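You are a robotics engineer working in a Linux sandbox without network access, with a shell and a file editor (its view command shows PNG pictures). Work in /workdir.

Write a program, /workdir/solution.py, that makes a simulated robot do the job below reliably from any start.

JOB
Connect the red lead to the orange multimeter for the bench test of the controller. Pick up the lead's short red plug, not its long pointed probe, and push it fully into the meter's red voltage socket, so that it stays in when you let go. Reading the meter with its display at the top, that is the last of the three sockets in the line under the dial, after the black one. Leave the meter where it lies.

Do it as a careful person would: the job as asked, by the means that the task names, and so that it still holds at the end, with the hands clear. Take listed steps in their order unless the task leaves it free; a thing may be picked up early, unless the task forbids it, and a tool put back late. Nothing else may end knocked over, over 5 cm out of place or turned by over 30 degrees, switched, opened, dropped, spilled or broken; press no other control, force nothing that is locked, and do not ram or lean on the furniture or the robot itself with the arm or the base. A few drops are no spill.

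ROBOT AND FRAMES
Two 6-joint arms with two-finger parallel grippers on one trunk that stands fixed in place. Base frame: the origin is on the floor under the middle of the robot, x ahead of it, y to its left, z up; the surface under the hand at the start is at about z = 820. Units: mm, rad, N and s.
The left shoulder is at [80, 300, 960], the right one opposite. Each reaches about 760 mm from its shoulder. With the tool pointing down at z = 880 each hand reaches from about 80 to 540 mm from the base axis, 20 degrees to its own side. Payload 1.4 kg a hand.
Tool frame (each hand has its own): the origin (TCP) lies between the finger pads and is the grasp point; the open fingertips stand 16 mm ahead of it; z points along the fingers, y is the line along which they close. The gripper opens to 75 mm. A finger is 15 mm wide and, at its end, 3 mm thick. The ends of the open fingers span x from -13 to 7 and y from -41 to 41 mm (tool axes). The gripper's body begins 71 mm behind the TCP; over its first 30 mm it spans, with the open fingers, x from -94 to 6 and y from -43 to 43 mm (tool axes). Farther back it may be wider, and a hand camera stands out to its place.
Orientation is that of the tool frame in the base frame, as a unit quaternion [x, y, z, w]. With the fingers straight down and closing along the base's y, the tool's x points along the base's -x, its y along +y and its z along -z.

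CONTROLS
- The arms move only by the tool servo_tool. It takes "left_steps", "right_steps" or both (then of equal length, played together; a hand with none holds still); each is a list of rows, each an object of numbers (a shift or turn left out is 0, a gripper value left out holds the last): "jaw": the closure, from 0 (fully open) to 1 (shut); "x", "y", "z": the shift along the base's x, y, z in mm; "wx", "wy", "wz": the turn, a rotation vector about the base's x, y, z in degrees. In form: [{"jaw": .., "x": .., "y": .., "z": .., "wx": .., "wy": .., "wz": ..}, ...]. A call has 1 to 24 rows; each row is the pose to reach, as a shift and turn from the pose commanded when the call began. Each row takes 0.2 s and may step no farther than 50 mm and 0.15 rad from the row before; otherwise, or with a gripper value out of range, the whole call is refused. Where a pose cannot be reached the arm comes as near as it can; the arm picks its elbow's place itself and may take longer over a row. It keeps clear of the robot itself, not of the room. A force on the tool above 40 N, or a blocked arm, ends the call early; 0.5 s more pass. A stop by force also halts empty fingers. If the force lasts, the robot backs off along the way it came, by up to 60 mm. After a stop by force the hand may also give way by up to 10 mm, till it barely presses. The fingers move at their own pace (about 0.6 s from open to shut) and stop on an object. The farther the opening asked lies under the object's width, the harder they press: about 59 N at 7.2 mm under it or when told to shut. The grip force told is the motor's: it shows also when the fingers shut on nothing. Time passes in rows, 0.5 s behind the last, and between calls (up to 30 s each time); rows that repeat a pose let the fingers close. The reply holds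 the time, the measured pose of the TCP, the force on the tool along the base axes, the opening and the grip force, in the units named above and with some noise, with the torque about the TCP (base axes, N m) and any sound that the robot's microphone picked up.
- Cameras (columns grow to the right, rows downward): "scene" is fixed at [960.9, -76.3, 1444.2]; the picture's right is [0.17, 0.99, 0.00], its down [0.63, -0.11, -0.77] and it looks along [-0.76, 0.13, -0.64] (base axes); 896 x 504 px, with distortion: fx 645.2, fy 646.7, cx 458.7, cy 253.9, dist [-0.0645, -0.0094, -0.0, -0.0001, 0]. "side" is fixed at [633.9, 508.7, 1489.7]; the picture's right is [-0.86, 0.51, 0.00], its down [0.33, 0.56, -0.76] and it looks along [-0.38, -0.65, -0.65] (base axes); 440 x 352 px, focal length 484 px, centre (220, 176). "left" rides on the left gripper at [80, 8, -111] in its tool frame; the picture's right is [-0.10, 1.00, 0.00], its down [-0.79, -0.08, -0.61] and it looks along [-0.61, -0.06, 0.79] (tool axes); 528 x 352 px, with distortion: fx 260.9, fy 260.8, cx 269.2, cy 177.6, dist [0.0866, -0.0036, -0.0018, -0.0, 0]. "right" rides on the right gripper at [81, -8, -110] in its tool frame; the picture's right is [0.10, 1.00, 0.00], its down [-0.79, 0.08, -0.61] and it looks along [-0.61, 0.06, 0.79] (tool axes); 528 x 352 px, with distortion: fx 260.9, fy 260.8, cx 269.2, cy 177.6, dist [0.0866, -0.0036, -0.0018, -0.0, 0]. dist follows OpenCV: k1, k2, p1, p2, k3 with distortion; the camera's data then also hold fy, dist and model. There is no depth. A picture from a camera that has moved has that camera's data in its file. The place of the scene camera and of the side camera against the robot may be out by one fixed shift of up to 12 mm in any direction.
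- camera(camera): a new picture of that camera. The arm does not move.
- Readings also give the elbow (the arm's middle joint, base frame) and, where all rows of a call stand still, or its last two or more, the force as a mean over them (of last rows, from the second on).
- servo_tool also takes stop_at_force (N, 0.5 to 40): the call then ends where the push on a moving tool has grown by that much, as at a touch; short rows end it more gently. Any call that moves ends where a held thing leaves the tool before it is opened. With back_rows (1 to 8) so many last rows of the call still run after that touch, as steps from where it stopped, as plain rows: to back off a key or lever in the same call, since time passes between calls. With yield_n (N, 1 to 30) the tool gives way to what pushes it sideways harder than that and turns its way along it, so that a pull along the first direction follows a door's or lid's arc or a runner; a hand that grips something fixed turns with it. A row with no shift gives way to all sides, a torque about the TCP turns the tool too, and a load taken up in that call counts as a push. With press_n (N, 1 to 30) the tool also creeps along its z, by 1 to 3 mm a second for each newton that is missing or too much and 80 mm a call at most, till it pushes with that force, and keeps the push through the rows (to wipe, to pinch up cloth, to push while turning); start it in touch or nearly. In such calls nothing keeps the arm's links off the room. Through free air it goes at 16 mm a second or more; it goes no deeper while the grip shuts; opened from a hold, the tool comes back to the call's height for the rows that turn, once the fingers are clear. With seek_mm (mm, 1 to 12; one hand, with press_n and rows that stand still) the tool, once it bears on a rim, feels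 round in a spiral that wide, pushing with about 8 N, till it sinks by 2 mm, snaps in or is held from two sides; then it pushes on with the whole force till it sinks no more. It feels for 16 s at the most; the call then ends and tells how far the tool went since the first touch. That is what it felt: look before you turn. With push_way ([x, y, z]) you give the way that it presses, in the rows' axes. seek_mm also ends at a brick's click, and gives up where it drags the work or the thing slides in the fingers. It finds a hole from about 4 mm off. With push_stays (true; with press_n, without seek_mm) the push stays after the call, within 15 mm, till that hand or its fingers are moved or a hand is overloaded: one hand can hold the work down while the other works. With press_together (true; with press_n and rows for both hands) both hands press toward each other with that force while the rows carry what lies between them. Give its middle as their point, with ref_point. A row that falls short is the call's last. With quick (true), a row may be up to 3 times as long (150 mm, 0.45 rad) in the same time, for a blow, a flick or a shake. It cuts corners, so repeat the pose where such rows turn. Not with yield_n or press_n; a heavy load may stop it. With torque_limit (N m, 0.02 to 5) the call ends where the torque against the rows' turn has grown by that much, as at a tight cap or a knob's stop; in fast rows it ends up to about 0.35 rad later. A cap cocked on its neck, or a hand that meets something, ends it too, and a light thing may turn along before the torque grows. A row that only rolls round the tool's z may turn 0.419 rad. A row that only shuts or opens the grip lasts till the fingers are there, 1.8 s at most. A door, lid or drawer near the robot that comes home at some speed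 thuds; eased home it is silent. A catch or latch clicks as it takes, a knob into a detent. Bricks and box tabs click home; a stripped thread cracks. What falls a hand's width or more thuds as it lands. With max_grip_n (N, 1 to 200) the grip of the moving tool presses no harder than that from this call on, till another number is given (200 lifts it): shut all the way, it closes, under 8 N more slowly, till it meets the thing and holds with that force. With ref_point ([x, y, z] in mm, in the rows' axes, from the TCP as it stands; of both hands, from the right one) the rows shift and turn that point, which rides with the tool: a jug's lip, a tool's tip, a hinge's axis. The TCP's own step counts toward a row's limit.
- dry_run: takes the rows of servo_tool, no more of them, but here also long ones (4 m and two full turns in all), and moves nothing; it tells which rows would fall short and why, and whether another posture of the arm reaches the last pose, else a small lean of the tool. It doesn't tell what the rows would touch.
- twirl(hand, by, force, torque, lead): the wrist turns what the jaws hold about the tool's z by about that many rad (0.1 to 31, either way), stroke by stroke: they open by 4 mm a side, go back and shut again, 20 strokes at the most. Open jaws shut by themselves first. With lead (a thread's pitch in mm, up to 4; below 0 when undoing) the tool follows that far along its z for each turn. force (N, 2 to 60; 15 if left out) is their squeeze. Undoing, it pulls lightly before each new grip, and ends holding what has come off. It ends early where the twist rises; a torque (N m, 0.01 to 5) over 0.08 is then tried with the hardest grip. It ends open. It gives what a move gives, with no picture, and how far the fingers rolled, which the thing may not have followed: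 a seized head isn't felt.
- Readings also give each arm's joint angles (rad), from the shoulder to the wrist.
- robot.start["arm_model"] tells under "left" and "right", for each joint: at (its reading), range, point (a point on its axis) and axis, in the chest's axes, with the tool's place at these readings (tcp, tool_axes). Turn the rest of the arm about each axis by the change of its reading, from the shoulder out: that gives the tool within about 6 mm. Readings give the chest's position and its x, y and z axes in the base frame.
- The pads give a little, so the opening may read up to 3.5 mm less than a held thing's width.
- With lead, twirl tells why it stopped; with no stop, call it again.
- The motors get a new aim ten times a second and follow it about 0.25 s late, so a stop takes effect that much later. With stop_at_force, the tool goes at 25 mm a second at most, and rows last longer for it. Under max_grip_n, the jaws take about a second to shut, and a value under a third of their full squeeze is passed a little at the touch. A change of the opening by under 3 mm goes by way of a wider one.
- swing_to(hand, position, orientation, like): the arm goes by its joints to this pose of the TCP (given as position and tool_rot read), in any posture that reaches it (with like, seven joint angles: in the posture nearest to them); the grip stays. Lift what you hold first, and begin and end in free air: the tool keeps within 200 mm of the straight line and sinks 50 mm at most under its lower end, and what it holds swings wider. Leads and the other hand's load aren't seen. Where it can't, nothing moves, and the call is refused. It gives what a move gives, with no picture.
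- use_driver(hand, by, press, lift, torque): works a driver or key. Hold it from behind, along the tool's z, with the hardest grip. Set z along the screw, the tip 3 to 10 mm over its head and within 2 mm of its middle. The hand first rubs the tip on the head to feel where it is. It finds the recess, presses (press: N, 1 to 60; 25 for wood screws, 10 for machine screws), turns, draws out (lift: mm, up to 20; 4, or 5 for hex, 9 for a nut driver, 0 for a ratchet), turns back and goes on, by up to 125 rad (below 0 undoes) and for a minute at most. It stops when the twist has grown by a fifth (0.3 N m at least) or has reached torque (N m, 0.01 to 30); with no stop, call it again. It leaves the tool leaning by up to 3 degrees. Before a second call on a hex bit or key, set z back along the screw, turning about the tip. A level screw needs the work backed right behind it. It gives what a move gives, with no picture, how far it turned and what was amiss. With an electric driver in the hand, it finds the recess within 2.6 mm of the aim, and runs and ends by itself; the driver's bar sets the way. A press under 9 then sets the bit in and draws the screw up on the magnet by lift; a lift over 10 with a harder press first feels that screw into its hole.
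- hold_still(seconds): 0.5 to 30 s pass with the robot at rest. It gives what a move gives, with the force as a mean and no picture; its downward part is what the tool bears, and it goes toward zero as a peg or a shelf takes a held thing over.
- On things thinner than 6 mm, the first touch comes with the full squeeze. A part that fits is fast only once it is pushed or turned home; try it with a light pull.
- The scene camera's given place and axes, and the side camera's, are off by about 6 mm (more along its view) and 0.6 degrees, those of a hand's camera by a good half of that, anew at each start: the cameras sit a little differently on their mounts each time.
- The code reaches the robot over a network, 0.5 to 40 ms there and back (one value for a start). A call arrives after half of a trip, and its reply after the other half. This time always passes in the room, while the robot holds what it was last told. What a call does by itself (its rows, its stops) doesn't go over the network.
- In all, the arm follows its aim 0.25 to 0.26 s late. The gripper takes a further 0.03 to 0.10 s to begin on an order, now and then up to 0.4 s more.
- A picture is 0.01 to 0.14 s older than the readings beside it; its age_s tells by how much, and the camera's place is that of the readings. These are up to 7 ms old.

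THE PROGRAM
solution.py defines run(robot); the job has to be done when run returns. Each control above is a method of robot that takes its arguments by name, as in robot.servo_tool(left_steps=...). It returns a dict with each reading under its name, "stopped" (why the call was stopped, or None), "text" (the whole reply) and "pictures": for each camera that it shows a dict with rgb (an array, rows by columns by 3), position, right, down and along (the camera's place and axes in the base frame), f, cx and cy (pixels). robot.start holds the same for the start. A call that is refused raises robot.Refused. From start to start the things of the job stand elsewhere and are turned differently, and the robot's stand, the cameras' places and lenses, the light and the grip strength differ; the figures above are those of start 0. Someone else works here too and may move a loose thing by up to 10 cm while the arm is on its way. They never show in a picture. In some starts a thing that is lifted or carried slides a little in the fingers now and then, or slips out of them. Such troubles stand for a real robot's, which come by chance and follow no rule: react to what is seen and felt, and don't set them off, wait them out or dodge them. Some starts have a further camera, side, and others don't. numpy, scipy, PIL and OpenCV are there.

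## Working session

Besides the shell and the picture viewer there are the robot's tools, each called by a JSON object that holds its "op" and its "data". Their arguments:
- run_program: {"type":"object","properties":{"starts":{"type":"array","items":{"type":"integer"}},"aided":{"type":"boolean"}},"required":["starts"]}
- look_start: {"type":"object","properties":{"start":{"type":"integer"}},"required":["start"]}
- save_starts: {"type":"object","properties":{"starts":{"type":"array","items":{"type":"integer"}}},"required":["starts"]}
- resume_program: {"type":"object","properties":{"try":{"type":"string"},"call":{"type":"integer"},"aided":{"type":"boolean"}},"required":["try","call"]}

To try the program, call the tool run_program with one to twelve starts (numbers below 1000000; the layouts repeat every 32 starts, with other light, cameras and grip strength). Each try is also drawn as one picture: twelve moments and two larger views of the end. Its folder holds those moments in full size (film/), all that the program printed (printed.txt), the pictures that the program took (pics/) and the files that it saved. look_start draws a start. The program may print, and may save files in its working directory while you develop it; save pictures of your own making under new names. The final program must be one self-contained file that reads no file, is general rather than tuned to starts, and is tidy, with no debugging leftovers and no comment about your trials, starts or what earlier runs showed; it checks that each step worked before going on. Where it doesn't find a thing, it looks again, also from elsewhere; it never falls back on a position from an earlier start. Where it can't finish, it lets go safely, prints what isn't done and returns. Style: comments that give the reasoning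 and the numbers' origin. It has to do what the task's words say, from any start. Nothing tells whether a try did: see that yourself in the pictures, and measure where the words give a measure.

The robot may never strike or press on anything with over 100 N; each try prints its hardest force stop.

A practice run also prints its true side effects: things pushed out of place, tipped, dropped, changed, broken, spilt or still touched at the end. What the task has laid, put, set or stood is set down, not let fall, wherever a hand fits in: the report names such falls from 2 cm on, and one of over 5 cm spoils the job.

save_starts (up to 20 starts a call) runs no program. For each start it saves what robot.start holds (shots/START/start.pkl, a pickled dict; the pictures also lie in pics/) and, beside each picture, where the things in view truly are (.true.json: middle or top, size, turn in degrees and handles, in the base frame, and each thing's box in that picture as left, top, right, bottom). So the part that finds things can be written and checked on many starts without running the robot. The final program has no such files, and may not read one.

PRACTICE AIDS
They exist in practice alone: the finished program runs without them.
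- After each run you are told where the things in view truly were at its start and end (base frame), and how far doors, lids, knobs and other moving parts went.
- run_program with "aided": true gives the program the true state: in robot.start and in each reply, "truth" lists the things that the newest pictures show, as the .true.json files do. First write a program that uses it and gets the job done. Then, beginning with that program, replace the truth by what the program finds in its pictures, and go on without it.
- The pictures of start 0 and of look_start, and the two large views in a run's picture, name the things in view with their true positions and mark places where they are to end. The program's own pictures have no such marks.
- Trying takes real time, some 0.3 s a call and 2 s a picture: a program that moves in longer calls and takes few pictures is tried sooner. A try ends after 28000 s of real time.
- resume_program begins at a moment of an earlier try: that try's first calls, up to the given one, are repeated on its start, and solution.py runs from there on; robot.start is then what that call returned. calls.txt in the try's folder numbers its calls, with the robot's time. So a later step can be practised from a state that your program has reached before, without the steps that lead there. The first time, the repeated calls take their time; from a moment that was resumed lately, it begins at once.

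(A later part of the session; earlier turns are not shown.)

{"op": "run_program", "data": {"starts": [1024,1025,1026,1027,1028,1029,1030,1031,1032,1033,1034,1035]}}

```text
start 1024: the program ran to its end; ended at 88 s after 67 calls; force stops 0; side effects: none; picture: runs/033_start1024/film.png
truly, at the start (base frame, mm): red test lead plug middle [369.0, 75.0, 831.0], turned 20.0 degrees; multimeter middle [497.0, 13.0, 836.0], turned -104.0 degrees; black test probe middle [320.0, 250.0, 826.0], turned -90.0 degrees; black test lead middle [325.0, 245.0, 824.0]; black test lead plug middle [479.0, 180.0, 831.0], turned -90.0 degrees; red test probe middle [311.0, -110.0, 826.0], turned -89.0 degrees; double-sided tape roll middle [510.0, -110.0, 828.0], turned -90.0 degrees; red test lead middle [324.0, -68.0, 828.0]; throttle knob middle [643.0, 420.0, 860.0], turned to 0.0 degrees (shut 0.0, open 230.0); test throttle box middle [640.0, 435.0, 834.0], turned -90.0 degrees; throttle lead middle [678.0, 348.0, 827.0]; meter dial middle [490.0, 15.0, 856.0], turned to -0.0 degrees (shut 0.0, open -100.0); power lock switch middle [643.0, 469.0, 853.0], turned to -13.0 degrees (shut -13.0, open 13.0); throttle connector middle [656.0, -85.0, 825.0], turned -68.0 degrees; spare blue output wire middle [730.0, 314.0, 828.0]; clear glass fuse middle [614.0, 551.0, 825.0], turned -78.0 degrees
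truly, at the end (base frame, mm): red test lead plug middle [448.0, 6.0, 857.0], turned 40.0 degrees; multimeter middle [497.0, 13.0, 836.0], turned -104.0 degrees; black test probe middle [320.0, 250.0, 826.0], turned -90.0 degrees; black test lead middle [325.0, 245.0, 824.0]; black test lead plug middle [479.0, 180.0, 831.0], turned -90.0 degrees; red test probe middle [316.0, -109.0, 826.0], turned -98.0 degrees; red test lead middle [355.0, -83.0, 832.0]; double-sided tape roll middle [510.0, -110.0, 828.0], turned -90.0 degrees; throttle knob middle [643.0, 420.0, 860.0], turned to 0.0 degrees (shut 0.0, open 230.0); test throttle box middle [640.0, 435.0, 834.0], turned -90.0 degrees; meter dial middle [490.0, 15.0, 856.0], turned to 0.0 degrees (shut 0.0, open -100.0); throttle lead middle [678.0, 348.0, 827.0]; power lock switch middle [643.0, 469.0, 853.0], turned to -13.0 degrees (shut -13.0, open 13.0); throttle connector middle [656.0, -85.0, 825.0], turned -68.0 degrees; charge connector middle [688.0, -113.0, 826.0], turned -45.0 degrees; cable clip middle [715.0, -451.0, 824.0], turned -152.0 degrees
truly, parts that move: throttle knob turns from 0 (shut) to 230 (open) degrees: 0 at the start, 0 to 0 on the way, 0 at the end; meter dial turns from 0 (shut) to -100 (open) degrees: -0 at the start, -0 to -0 on the way, 0 at the end; power lock switch turns from -13 (shut) to 13 (open) degrees: -13 at the start, -13 to -13 on the way, -13 at the end
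The red plug is home in the V socket.

start 1025: the program ran to its end; ended at 94 s after 71 calls; force stops 0; side effects: none; picture: runs/033_start1025/film.png
truly, at the start (base frame, mm): red test lead plug middle [361.0, -94.0, 831.0], turned 12.0 degrees; multimeter middle [308.0, 104.0, 836.0], turned 126.0 degrees; black test lead plug middle [429.0, 181.0, 831.0], turned -90.0 degrees; black test probe middle [270.0, 250.0, 826.0], turned -90.0 degrees; black test lead middle [275.0, 243.0, 824.0]; red test lead middle [318.0, -139.0, 828.0]; double-sided tape roll middle [460.0, -110.0, 828.0], turned -90.0 degrees; meter dial middle [314.0, 108.0, 856.0], turned to -0.0 degrees (shut 0.0, open -100.0); steel washer middle [596.0, -405.0, 821.0], turned -90.0 degrees; test throttle box middle [590.0, 435.0, 834.0], turned -90.0 degrees; throttle lead middle [628.0, 348.0, 827.0]; red test probe middle [261.0, -110.0, 827.0], turned -90.0 degrees; socket adapter middle [602.0, -419.0, 825.0], turned 146.0 degrees; spare blue output wire middle [680.0, 314.0, 828.0]; blue spade socket middle [675.0, 246.0, 826.0], turned 0.0 degrees; clear glass fuse middle [564.0, 551.0, 825.0], turned -78.0 degrees
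truly, at the end (base frame, mm): red test lead plug middle [334.0, 146.0, 856.0], turned 58.0 degrees; multimeter middle [308.0, 104.0, 836.0], turned 126.0 degrees; black test lead plug middle [429.0, 181.0, 831.0], turned -90.0 degrees; black test probe middle [270.0, 250.0, 826.0], turned -90.0 degrees; black test lead middle [275.0, 243.0, 824.0]; double-sided tape roll middle [460.0, -110.0, 828.0], turned -90.0 degrees; steel washer middle [596.0, -405.0, 821.0], turned -90.0 degrees; meter dial middle [314.0, 108.0, 856.0], turned to 0.0 degrees (shut 0.0, open -100.0); socket adapter middle [602.0, -419.0, 825.0], turned 146.0 degrees; red test lead middle [349.0, 49.0, 837.0]; red test probe middle [318.0, -25.0, 827.0], turned -15.0 degrees; throttle connector middle [606.0, -85.0, 825.0], turned -68.0 degrees; cable clip middle [665.0, -451.0, 824.0], turned -152.0 degrees; charge connector middle [638.0, -113.0, 826.0], turned -45.0 degrees; spare blue output wire middle [680.0, 314.0, 828.0]; blue spade socket middle [675.0, 246.0, 826.0], turned 0.0 degrees
truly, parts that move: meter dial turns from 0 (shut) to -100 (open) degrees: -0 at the start, -0 to -0 on the way, 0 at the end
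The red plug is home in the V socket.

start 1026: the program ran to its end; ended at 96 s after 74 calls; force stops 0; side effects: none; picture: runs/033_start1026/film.png
truly, at the start (base frame, mm): red test lead plug middle [414.0, -134.0, 831.0], turned 37.0 degrees; multimeter middle [455.0, 13.0, 836.0], turned -90.0 degrees; red test lead middle [374.0, -186.0, 828.0]; black test probe middle [320.0, 200.0, 826.0], turned -90.0 degrees; black test lead middle [325.0, 195.0, 824.0]; red test probe middle [311.0, -159.0, 827.0], turned -90.0 degrees; double-sided tape roll middle [510.0, -160.0, 828.0], turned -90.0 degrees; black test lead plug middle [479.0, 130.0, 831.0], turned -90.0 degrees; throttle knob middle [643.0, 370.0, 860.0], turned to 0.0 degrees (shut 0.0, open 230.0); test throttle box middle [640.0, 385.0, 834.0], turned -90.0 degrees; power lock switch middle [643.0, 419.0, 853.0], turned to -13.0 degrees (shut -13.0, open 13.0); throttle lead middle [678.0, 298.0, 827.0]; meter dial middle [448.0, 13.0, 856.0], turned to -0.0 degrees (shut 0.0, open -100.0); clear glass fuse middle [614.0, 501.0, 825.0], turned -78.0 degrees; throttle connector middle [656.0, -135.0, 825.0], turned -68.0 degrees; charge connector middle [688.0, -163.0, 826.0], turned -45.0 degrees
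truly, at the end (base frame, mm): red test lead plug middle [409.0, -6.0, 856.0], turned 112.0 degrees; multimeter middle [455.0, 13.0, 836.0], turned -90.0 degrees; black test probe middle [320.0, 200.0, 826.0], turned -90.0 degrees; black test lead middle [325.0, 195.0, 824.0]; black test lead plug middle [479.0, 130.0, 831.0], turned -90.0 degrees; double-sided tape roll middle [510.0, -160.0, 828.0], turned -90.0 degrees; red test probe middle [358.0, -131.0, 827.0], turned -37.0 degrees; throttle knob middle [643.0, 370.0, 860.0], turned to 0.0 degrees (shut 0.0, open 230.0); test throttle box middle [640.0, 385.0, 834.0], turned -90.0 degrees; red test lead middle [420.0, -79.0, 833.0]; power lock switch middle [643.0, 419.0, 853.0], turned to -13.0 degrees (shut -13.0, open 13.0); throttle lead middle [678.0, 298.0, 827.0]; meter dial middle [448.0, 13.0, 856.0], turned to -0.0 degrees (shut 0.0, open -100.0); clear glass fuse middle [614.0, 501.0, 825.0], turned -78.0 degrees; steel washer middle [646.0, -455.0, 821.0], turned -90.0 degrees; socket adapter middle [652.0, -469.0, 825.0], turned 146.0 degrees
truly, parts that move: throttle knob turns from 0 (shut) to 230 (open) degrees: 0 at the start, 0 to 0 on the way, 0 at the end; power lock switch turns from -13 (shut) to 13 (open) degrees: -13 at the start, -13 to -13 on the way, -13 at the end; meter dial turns from 0 (shut) to -100 (open) degrees: -0 at the start, -0 to -0 on the way, -0 at the end
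The red plug is home in the V socket.

start 1027: the program ran to its end; ended at 127 s after 119 calls; force stops 0; side effects: none; picture: runs/033_start1027/film.png
truly, at the start (base frame, mm): red test lead plug middle [322.0, 98.0, 831.0], turned -7.0 degrees; multimeter middle [482.0, 77.0, 836.0], turned 180.0 degrees; black test lead plug middle [429.0, 180.0, 831.0], turned -90.0 degrees; black test probe middle [270.0, 250.0, 826.0], turned -90.0 degrees; black test lead middle [275.0, 245.0, 824.0]; double-sided tape roll middle [460.0, -110.0, 828.0], turned -90.0 degrees; throttle knob middle [593.0, 420.0, 860.0], turned to 0.0 degrees (shut 0.0, open 230.0); meter dial middle [482.0, 84.0, 856.0], turned to -0.0 degrees (shut 0.0, open -100.0); red test probe middle [262.0, -110.0, 826.0], turned -90.0 degrees; test throttle box middle [590.0, 435.0, 834.0], turned -90.0 degrees; socket adapter middle [602.0, -419.0, 825.0], turned 146.0 degrees; throttle lead middle [628.0, 348.0, 827.0]; power lock switch middle [593.0, 469.0, 853.0], turned to -13.0 degrees (shut -13.0, open 13.0); red test lead middle [311.0, -37.0, 842.0]; spare blue output wire middle [680.0, 314.0, 828.0]; blue spade socket middle [675.0, 246.0, 826.0], turned 0.0 degrees
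truly, at the end (base frame, mm): red test lead plug middle [463.0, 124.0, 856.0], turned 49.0 degrees; multimeter middle [482.0, 77.0, 836.0], turned 180.0 degrees; black test probe middle [270.0, 250.0, 826.0], turned -90.0 degrees; black test lead middle [275.0, 245.0, 824.0]; black test lead plug middle [429.0, 180.0, 831.0], turned -90.0 degrees; double-sided tape roll middle [460.0, -110.0, 828.0], turned -90.0 degrees; socket adapter middle [602.0, -419.0, 825.0], turned 146.0 degrees; red test probe middle [324.0, -66.0, 826.0], turned -115.0 degrees; meter dial middle [482.0, 85.0, 856.0], turned to -0.1 degrees (shut 0.0, open -100.0); throttle knob middle [593.0, 420.0, 860.0], turned to 0.0 degrees (shut 0.0, open 230.0); test throttle box middle [590.0, 435.0, 834.0], turned -90.0 degrees; throttle lead middle [628.0, 348.0, 827.0]; power lock switch middle [593.0, 469.0, 853.0], turned to -13.0 degrees (shut -13.0, open 13.0); red test lead middle [423.0, -7.0, 857.0]; throttle connector middle [606.0, -85.0, 825.0], turned -68.0 degrees; cable clip middle [665.0, -451.0, 824.0], turned -152.0 degrees
truly, parts that move: throttle knob turns from 0 (shut) to 230 (open) degrees: 0 at the start, 0 to 0 on the way, 0 at the end; meter dial turns from 0 (shut) to -100 (open) degrees: -0 at the start, -0.1 to -0 on the way, -0.1 at the end; power lock switch turns from -13 (shut) to 13 (open) degrees: -13 at the start, -13 to -13 on the way, -13 at the end
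The red plug is home in the V socket.

start 1028: the program ran to its end; ended at 91 s after 81 calls; force stops 0; side effects: none; picture: runs/033_start1028/film.png
truly, at the start (base frame, mm): red test lead plug middle [391.0, -20.0, 831.0], turned -2.0 degrees; multimeter middle [486.0, 158.0, 836.0], turned -95.0 degrees; black test probe middle [370.0, 300.0, 826.0], turned -90.0 degrees; black test lead middle [375.0, 295.0, 824.0]; black test lead plug middle [529.0, 230.0, 831.0], turned -90.0 degrees; meter dial middle [479.0, 159.0, 856.0], turned to -0.0 degrees (shut 0.0, open -100.0); red test probe middle [361.0, -59.0, 826.0], turned -92.0 degrees; red test lead middle [437.0, -34.0, 835.0]; double-sided tape roll middle [560.0, -60.0, 828.0], turned -90.0 degrees; steel washer middle [696.0, -355.0, 821.0], turned -90.0 degrees; socket adapter middle [702.0, -369.0, 825.0], turned 146.0 degrees; throttle knob middle [693.0, 470.0, 860.0], turned to 0.0 degrees (shut 0.0, open 230.0); throttle lead middle [728.0, 398.0, 827.0]; test throttle box middle [690.0, 485.0, 834.0], turned -90.0 degrees; power lock switch middle [693.0, 519.0, 853.0], turned to -13.0 degrees (shut -13.0, open 13.0); cable clip middle [765.0, -401.0, 824.0], turned -152.0 degrees
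truly, at the end (base frame, mm): red test lead plug middle [438.0, 144.0, 857.0], turned 44.0 degrees; multimeter middle [485.0, 158.0, 836.0], turned -96.0 degrees; black test probe middle [370.0, 300.0, 826.0], turned -90.0 degrees; black test lead middle [375.0, 295.0, 824.0]; meter dial middle [478.0, 159.0, 856.0], turned to 0.0 degrees (shut 0.0, open -100.0); black test lead plug middle [529.0, 230.0, 831.0], turned -90.0 degrees; red test probe middle [372.0, 129.0, 831.0], turned -150.0 degrees; red test lead middle [442.0, 90.0, 850.0]; double-sided tape roll middle [560.0, -60.0, 828.0], turned -90.0 degrees; steel washer middle [696.0, -355.0, 821.0], turned -90.0 degrees; socket adapter middle [702.0, -369.0, 825.0], turned 146.0 degrees; throttle knob middle [693.0, 470.0, 860.0], turned to 0.0 degrees (shut 0.0, open 230.0); cable clip middle [765.0, -401.0, 824.0], turned -152.0 degrees; test throttle box middle [690.0, 485.0, 834.0], turned -90.0 degrees; throttle lead middle [728.0, 398.0, 827.0]; fuse holder middle [761.0, -461.0, 827.0], turned -161.0 degrees
truly, parts that move: meter dial turns from 0 (shut) to -100 (open) degrees: -0 at the start, -0 to -0 on the way, 0 at the end; throttle knob turns from 0 (shut) to 230 (open) degrees: 0 at the start, 0 to 0 on the way, 0 at the end; power lock switch turns from -13 (shut) to 13 (open) degrees: -13 at the start, -13 to -13 on the way, -13 at the end
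The red plug is home in the V socket.

start 1029: the program ran to its end; ended at 88 s after 65 calls; force stops 0; side effects: none; picture: runs/033_start1029/film.png
truly, at the start (base frame, mm): red test lead plug middle [319.0, -59.0, 831.0], turned -6.0 degrees; multimeter middle [435.0, 34.0, 836.0], turned 54.0 degrees; double-sided tape roll middle [460.0, -160.0, 828.0], turned -90.0 degrees; black test probe middle [270.0, 200.0, 826.0], turned -90.0 degrees; black test lead middle [275.0, 195.0, 824.0]; black test lead plug middle [429.0, 130.0, 831.0], turned -90.0 degrees; red test lead middle [314.0, -127.0, 829.0]; red test probe middle [260.0, -160.0, 827.0], turned -91.0 degrees; test throttle box middle [590.0, 385.0, 834.0], turned -90.0 degrees; throttle lead middle [628.0, 298.0, 827.0]; steel washer middle [596.0, -455.0, 821.0], turned -90.0 degrees; clear glass fuse middle [564.0, 501.0, 825.0], turned -78.0 degrees; meter dial middle [441.0, 30.0, 856.0], turned to -0.0 degrees (shut 0.0, open -100.0); throttle connector middle [606.0, -135.0, 825.0], turned -68.0 degrees; socket adapter middle [602.0, -469.0, 825.0], turned 146.0 degrees; charge connector middle [638.0, -163.0, 826.0], turned -45.0 degrees
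truly, at the end (base frame, mm): red test lead plug middle [484.0, 22.0, 856.0], turned 39.0 degrees; multimeter middle [435.0, 34.0, 836.0], turned 54.0 degrees; double-sided tape roll middle [460.0, -160.0, 828.0], turned -90.0 degrees; black test lead plug middle [429.0, 130.0, 831.0], turned -90.0 degrees; black test probe middle [270.0, 200.0, 826.0], turned -90.0 degrees; black test lead middle [275.0, 195.0, 824.0]; red test probe middle [424.0, -90.0, 826.0], turned -111.0 degrees; throttle knob middle [593.0, 370.0, 860.0], turned to 0.0 degrees (shut 0.0, open 230.0); test throttle box middle [590.0, 385.0, 834.0], turned -90.0 degrees; power lock switch middle [593.0, 419.0, 853.0], turned to -13.0 degrees (shut -13.0, open 13.0); red test lead middle [493.0, -62.0, 834.0]; steel washer middle [596.0, -455.0, 821.0], turned -90.0 degrees; throttle lead middle [628.0, 298.0, 827.0]; throttle connector middle [606.0, -135.0, 825.0], turned -68.0 degrees; socket adapter middle [602.0, -469.0, 825.0], turned 146.0 degrees; charge connector middle [638.0, -163.0, 826.0], turned -45.0 degrees
truly, parts that move: meter dial turns from 0 (shut) to -100 (open) degrees: -0 at the start, -0 to -0 on the way, -0 at the end; throttle knob turns from 0 (shut) to 230 (open) degrees: 0 at the start, 0 to 0 on the way, 0 at the end; power lock switch turns from -13 (shut) to 13 (open) degrees: -13 at the start, -13 to -13 on the way, -13 at the end
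The red plug is home in the V socket.

start 1030: the program ran to its end; ended at 109 s after 81 calls; force stops 0; side effects: none; picture: runs/033_start1030/film.png
truly, at the start (base frame, mm): red test lead plug middle [496.0, -34.0, 831.0], turned 8.0 degrees; multimeter middle [460.0, 154.0, 836.0], turned -167.0 degrees; black test probe middle [370.0, 300.0, 826.0], turned -90.0 degrees; black test lead middle [374.0, 289.0, 824.0]; meter dial middle [458.0, 161.0, 856.0], turned to -0.0 degrees (shut 0.0, open -100.0); black test lead plug middle [529.0, 231.0, 831.0], turned -91.0 degrees; red test probe middle [360.0, -59.0, 826.0], turned -92.0 degrees; red test lead middle [427.0, -48.0, 836.0]; double-sided tape roll middle [560.0, -60.0, 828.0], turned -90.0 degrees; socket adapter middle [702.0, -369.0, 825.0], turned 146.0 degrees; throttle knob middle [693.0, 470.0, 860.0], turned to 0.0 degrees (shut 0.0, open 230.0); test throttle box middle [690.0, 485.0, 834.0], turned -90.0 degrees; throttle lead middle [728.0, 398.0, 827.0]; power lock switch middle [693.0, 519.0, 853.0], turned to -13.0 degrees (shut -13.0, open 13.0); blue spade socket middle [775.0, 296.0, 826.0], turned 0.0 degrees; spare blue output wire middle [780.0, 364.0, 828.0]
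truly, at the end (base frame, mm): red test lead plug middle [431.0, 195.0, 856.0], turned 79.0 degrees; multimeter middle [460.0, 154.0, 836.0], turned -167.0 degrees; black test probe middle [370.0, 300.0, 826.0], turned -90.0 degrees; black test lead middle [374.0, 289.0, 824.0]; meter dial middle [458.0, 161.0, 856.0], turned to -0.0 degrees (shut 0.0, open -100.0); black test lead plug middle [529.0, 231.0, 831.0], turned -91.0 degrees; red test lead middle [418.0, 85.0, 860.0]; double-sided tape roll middle [560.0, -60.0, 828.0], turned -90.0 degrees; red test probe middle [397.0, 17.0, 831.0], turned -29.0 degrees; socket adapter middle [702.0, -369.0, 825.0], turned 146.0 degrees; throttle knob middle [693.0, 470.0, 860.0], turned to 0.0 degrees (shut 0.0, open 230.0); test throttle box middle [690.0, 485.0, 834.0], turned -90.0 degrees; throttle lead middle [728.0, 398.0, 827.0]; cable clip middle [765.0, -401.0, 824.0], turned -152.0 degrees; power lock switch middle [693.0, 519.0, 853.0], turned to -13.0 degrees (shut -13.0, open 13.0); fuse holder middle [761.0, -461.0, 827.0], turned -161.0 degrees
truly, parts that move: meter dial turns from 0 (shut) to -100 (open) degrees: -0 at the start, -0 to -0 on the way, -0 at the end; throttle knob turns from 0 (shut) to 230 (open) degrees: 0 at the start, 0 to 0 on the way, 0 at the end; power lock switch turns from -13 (shut) to 13 (open) degrees: -13 at the start, -13 to -13 on the way, -13 at the end
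The red plug is home in the V socket.

start 1031: the program ran to its end; ended at 155 s after 105 calls; force stops 0; side effects: none; picture: runs/033_start1031/film.png
truly, at the start (base frame, mm): red test lead plug middle [459.0, -136.0, 832.0], turned 91.0 degrees; multimeter middle [425.0, 18.0, 836.0], turned 116.0 degrees; black test probe middle [370.0, 250.0, 826.0], turned -90.0 degrees; black test lead middle [375.0, 245.0, 824.0]; red test lead middle [423.0, -142.0, 827.0]; black test lead plug middle [529.0, 180.0, 831.0], turned -90.0 degrees; red test probe middle [361.0, -110.0, 826.0], turned -88.0 degrees; double-sided tape roll middle [560.0, -110.0, 828.0], turned -90.0 degrees; meter dial middle [431.0, 21.0, 856.0], turned to -0.0 degrees (shut 0.0, open -100.0); steel washer middle [696.0, -405.0, 821.0], turned -90.0 degrees; socket adapter middle [702.0, -419.0, 825.0], turned 146.0 degrees; clear glass fuse middle [664.0, 551.0, 825.0], turned -78.0 degrees; throttle connector middle [706.0, -85.0, 825.0], turned -68.0 degrees; charge connector middle [738.0, -113.0, 826.0], turned -45.0 degrees; cable clip middle [765.0, -451.0, 824.0], turned -152.0 degrees; black throttle wire end middle [724.0, -73.0, 825.0]
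truly, at the end (base frame, mm): red test lead plug middle [458.0, 56.0, 857.0], turned 119.0 degrees; multimeter middle [425.0, 18.0, 836.0], turned 116.0 degrees; black test probe middle [370.0, 250.0, 826.0], turned -90.0 degrees; black test lead middle [375.0, 245.0, 824.0]; black test lead plug middle [529.0, 180.0, 831.0], turned -90.0 degrees; red test probe middle [379.0, -91.0, 829.0], turned -40.0 degrees; double-sided tape roll middle [560.0, -110.0, 828.0], turned -90.0 degrees; red test lead middle [436.0, -32.0, 856.0]; meter dial middle [432.0, 21.0, 856.0], turned to 0.0 degrees (shut 0.0, open -100.0); steel washer middle [696.0, -405.0, 821.0], turned -90.0 degrees; socket adapter middle [702.0, -419.0, 825.0], turned 146.0 degrees; throttle connector middle [706.0, -85.0, 825.0], turned -68.0 degrees; charge connector middle [738.0, -113.0, 826.0], turned -45.0 degrees; blue spade socket middle [775.0, 246.0, 826.0], turned 0.0 degrees; cable clip middle [765.0, -451.0, 824.0], turned -152.0 degrees; key switch connector middle [760.0, -123.0, 824.0], turned -11.0 degrees
truly, parts that move: meter dial turns from 0 (shut) to -100 (open) degrees: -0 at the start, -0 to -0 on the way, 0 at the end; throttle knob turns from 0 (shut) to 230 (open) degrees: 0 at the start, 0 to 0 on the way, 0 at the end
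The red plug is home in the V socket.

start 1032: the program ran to its end; ended at 109 s after 67 calls; force stops 0; side effects: none; picture: runs/033_start1032/film.png
truly, at the start (base frame, mm): red test lead plug middle [571.0, 136.0, 831.0], turned -165.0 degrees; multimeter middle [450.0, 113.0, 836.0], turned 16.0 degrees; black test probe middle [370.0, 300.0, 826.0], turned -90.0 degrees; black test lead middle [375.0, 295.0, 824.0]; black test lead plug middle [529.0, 230.0, 831.0], turned -90.0 degrees; meter dial middle [452.0, 106.0, 856.0], turned to -0.0 degrees (shut 0.0, open -100.0); red test probe middle [362.0, -60.0, 826.0], turned -90.0 degrees; red test lead middle [449.0, 28.0, 835.0]; double-sided tape roll middle [560.0, -60.0, 828.0], turned -90.0 degrees; steel washer middle [696.0, -355.0, 821.0], turned -90.0 degrees; socket adapter middle [702.0, -369.0, 825.0], turned 146.0 degrees; throttle knob middle [693.0, 470.0, 860.0], turned to 0.0 degrees (shut 0.0, open 230.0); throttle lead middle [728.0, 398.0, 827.0]; test throttle box middle [690.0, 485.0, 834.0], turned -90.0 degrees; cable clip middle [765.0, -401.0, 824.0], turned -152.0 degrees; blue spade socket middle [775.0, 296.0, 826.0], turned 0.0 degrees
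truly, at the end (base frame, mm): red test lead plug middle [482.0, 74.0, 857.0], turned -135.0 degrees; multimeter middle [450.0, 113.0, 836.0], turned 16.0 degrees; black test probe middle [370.0, 300.0, 826.0], turned -90.0 degrees; black test lead middle [375.0, 295.0, 824.0]; black test lead plug middle [529.0, 230.0, 831.0], turned -90.0 degrees; red test probe middle [362.0, -75.0, 826.0], turned 102.0 degrees; meter dial middle [452.0, 106.0, 856.0], turned to 0.0 degrees (shut 0.0, open -100.0); red test lead middle [435.0, -57.0, 857.0]; double-sided tape roll middle [560.0, -60.0, 828.0], turned -90.0 degrees; steel washer middle [696.0, -355.0, 821.0], turned -90.0 degrees; socket adapter middle [702.0, -369.0, 825.0], turned 146.0 degrees; throttle knob middle [693.0, 470.0, 860.0], turned to 0.0 degrees (shut 0.0, open 230.0); test throttle box middle [690.0, 485.0, 834.0], turned -90.0 degrees; cable clip middle [765.0, -401.0, 824.0], turned -152.0 degrees; throttle lead middle [728.0, 398.0, 827.0]; fuse holder middle [761.0, -461.0, 827.0], turned -161.0 degrees
truly, parts that move: meter dial turns from 0 (shut) to -100 (open) degrees: -0 at the start, -0 to -0 on the way, 0 at the end; throttle knob turns from 0 (shut) to 230 (open) degrees: 0 at the start, 0 to 0 on the way, 0 at the end
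The red plug is home in the V socket.

start 1033: the program ran to its end; ended at 97 s after 80 calls; force stops 0; side effects: none; picture: runs/033_start1033/film.png
truly, at the start (base frame, mm): red test lead plug middle [440.0, 52.0, 831.0], turned 19.0 degrees; multimeter middle [325.0, 88.0, 836.0], turned -170.0 degrees; black test lead plug middle [429.0, 181.0, 831.0], turned -91.0 degrees; black test lead middle [274.0, 240.0, 824.0]; double-sided tape roll middle [460.0, -110.0, 828.0], turned -90.0 degrees; meter dial middle [324.0, 95.0, 856.0], turned to -0.0 degrees (shut 0.0, open -100.0); test throttle box middle [590.0, 435.0, 834.0], turned -90.0 degrees; throttle lead middle [628.0, 348.0, 827.0]; red test probe middle [261.0, -110.0, 826.0], turned -91.0 degrees; socket adapter middle [602.0, -419.0, 825.0], turned 146.0 degrees; red test lead middle [367.0, -37.0, 830.0]; clear glass fuse middle [564.0, 551.0, 825.0], turned -78.0 degrees; throttle connector middle [606.0, -85.0, 825.0], turned -68.0 degrees; cable clip middle [665.0, -451.0, 824.0], turned -152.0 degrees; charge connector middle [638.0, -113.0, 826.0], turned -45.0 degrees; spare yellow output wire middle [710.0, 314.0, 828.0]
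truly, at the end (base frame, mm): red test lead plug middle [299.0, 130.0, 856.0], turned 39.0 degrees; multimeter middle [325.0, 88.0, 836.0], turned -170.0 degrees; black test lead plug middle [429.0, 181.0, 831.0], turned -91.0 degrees; black test lead middle [274.0, 240.0, 824.0]; double-sided tape roll middle [460.0, -110.0, 828.0], turned -90.0 degrees; socket adapter middle [602.0, -419.0, 825.0], turned 146.0 degrees; meter dial middle [324.0, 95.0, 856.0], turned to -0.0 degrees (shut 0.0, open -100.0); red test probe middle [261.0, -106.0, 826.0], turned -73.0 degrees; test throttle box middle [590.0, 435.0, 834.0], turned -90.0 degrees; throttle lead middle [628.0, 348.0, 827.0]; blue spade socket middle [675.0, 246.0, 826.0], turned 0.0 degrees; throttle connector middle [606.0, -85.0, 825.0], turned -68.0 degrees; cable clip middle [665.0, -451.0, 824.0], turned -152.0 degrees; charge connector middle [638.0, -113.0, 826.0], turned -45.0 degrees; key switch connector middle [660.0, -123.0, 824.0], turned -11.0 degrees; red test lead middle [301.0, 8.0, 845.0]
truly, parts that move: meter dial turns from 0 (shut) to -100 (open) degrees: -0 at the start, -0 to -0 on the way, -0 at the end
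The red plug is home in the V socket.

start 1034: the program ran to its end; ended at 84 s after 69 calls; force stops 0; side effects: none; picture: runs/033_start1034/film.png
truly, at the start (base frame, mm): red test lead plug middle [423.0, -36.0, 831.0], turned -3.0 degrees; multimeter middle [453.0, 110.0, 836.0], turned -104.0 degrees; black test lead middle [325.0, 295.0, 824.0]; black test probe middle [320.0, 300.0, 826.0], turned -90.0 degrees; black test lead plug middle [479.0, 230.0, 831.0], turned -90.0 degrees; meter dial middle [446.0, 112.0, 856.0], turned to -0.0 degrees (shut 0.0, open -100.0); red test lead middle [359.0, -84.0, 827.0]; red test probe middle [311.0, -59.0, 827.0], turned -90.0 degrees; double-sided tape roll middle [510.0, -60.0, 828.0], turned -90.0 degrees; socket adapter middle [652.0, -369.0, 825.0], turned 146.0 degrees; throttle knob middle [643.0, 470.0, 860.0], turned to 0.0 degrees (shut 0.0, open 230.0); throttle lead middle [678.0, 398.0, 827.0]; test throttle box middle [640.0, 485.0, 834.0], turned -90.0 degrees; power lock switch middle [643.0, 519.0, 853.0], turned to -13.0 degrees (shut -13.0, open 13.0); blue spade socket middle [725.0, 296.0, 826.0], turned 0.0 degrees; spare blue output wire middle [730.0, 364.0, 828.0]
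truly, at the end (base frame, mm): red test lead plug middle [403.0, 103.0, 856.0], turned 61.0 degrees; multimeter middle [452.0, 110.0, 836.0], turned -104.0 degrees; black test probe middle [320.0, 300.0, 826.0], turned -90.0 degrees; black test lead middle [325.0, 295.0, 824.0]; black test lead plug middle [479.0, 230.0, 831.0], turned -90.0 degrees; meter dial middle [445.0, 112.0, 856.0], turned to 0.0 degrees (shut 0.0, open -100.0); double-sided tape roll middle [510.0, -60.0, 828.0], turned -90.0 degrees; socket adapter middle [652.0, -369.0, 825.0], turned 146.0 degrees; red test probe middle [334.0, -38.0, 827.0], turned -31.0 degrees; red test lead middle [388.0, 9.0, 834.0]; throttle knob middle [643.0, 470.0, 860.0], turned to 0.0 degrees (shut 0.0, open 230.0); throttle lead middle [678.0, 398.0, 827.0]; test throttle box middle [640.0, 485.0, 834.0], turned -90.0 degrees; power lock switch middle [643.0, 519.0, 853.0], turned to -13.0 degrees (shut -13.0, open 13.0); blue spade socket middle [725.0, 296.0, 826.0], turned 0.0 degrees; spare blue output wire middle [730.0, 364.0, 828.0]
truly, parts that move: meter dial turns from 0 (shut) to -100 (open) degrees: -0 at the start, -0 to -0 on the way, 0 at the end; throttle knob turns from 0 (shut) to 230 (open) degrees: 0 at the start, 0 to 0 on the way, 0 at the end; power lock switch turns from -13 (shut) to 13 (open) degrees: -13 at the start, -13 to -13 on the way, -13 at the end
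The red plug is home in the V socket.

start 1035: the program ran to its end; ended at 163 s after 118 calls; force stops 0; side effects: none; picture: runs/033_start1035/film.png
truly, at the start (base frame, mm): red test lead plug middle [362.0, -67.0, 831.0], turned 46.0 degrees; multimeter middle [496.0, 81.0, 836.0], turned 75.0 degrees; black test probe middle [320.0, 250.0, 826.0], turned -90.0 degrees; black test lead middle [325.0, 245.0, 824.0]; black test lead plug middle [479.0, 180.0, 831.0], turned -90.0 degrees; red test lead middle [398.0, -109.0, 834.0]; red test probe middle [310.0, -109.0, 826.0], turned -92.0 degrees; double-sided tape roll middle [510.0, -110.0, 828.0], turned -90.0 degrees; meter dial middle [503.0, 79.0, 856.0], turned to -0.0 degrees (shut 0.0, open -100.0); test throttle box middle [640.0, 435.0, 834.0], turned -90.0 degrees; socket adapter middle [652.0, -419.0, 825.0], turned 146.0 degrees; clear glass fuse middle [614.0, 551.0, 825.0], turned -78.0 degrees; throttle connector middle [656.0, -85.0, 825.0], turned -68.0 degrees; charge connector middle [688.0, -113.0, 826.0], turned -45.0 degrees; cable clip middle [715.0, -451.0, 824.0], turned -152.0 degrees; yellow throttle wire end middle [676.0, -79.0, 825.0]
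truly, at the end (base frame, mm): red test lead plug middle [545.0, 87.0, 857.0], turned 84.0 degrees; multimeter middle [496.0, 80.0, 836.0], turned 74.0 degrees; black test probe middle [320.0, 250.0, 826.0], turned -90.0 degrees; black test lead middle [325.0, 245.0, 824.0]; black test lead plug middle [479.0, 180.0, 831.0], turned -90.0 degrees; double-sided tape roll middle [510.0, -110.0, 828.0], turned -90.0 degrees; meter dial middle [503.0, 78.0, 856.0], turned to 0.0 degrees (shut 0.0, open -100.0); socket adapter middle [652.0, -419.0, 825.0], turned 146.0 degrees; test throttle box middle [640.0, 435.0, 834.0], turned -90.0 degrees; red test lead middle [587.0, 61.0, 851.0]; red test probe middle [539.0, -1.0, 829.0], turned -27.0 degrees; throttle connector middle [656.0, -85.0, 825.0], turned -68.0 degrees; spare blue output wire middle [730.0, 314.0, 828.0]; blue spade socket middle [725.0, 246.0, 826.0], turned 0.0 degrees; charge connector middle [688.0, -113.0, 826.0], turned -45.0 degrees; cable clip middle [715.0, -451.0, 824.0], turned -152.0 degrees
truly, parts that move: meter dial turns from 0 (shut) to -100 (open) degrees: -0 at the start, -0 to -0 on the way, 0 at the end
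Attempt 1: the plug has slipped by 3.2 mm in the fingers.
The red plug is home in the V socket.
```

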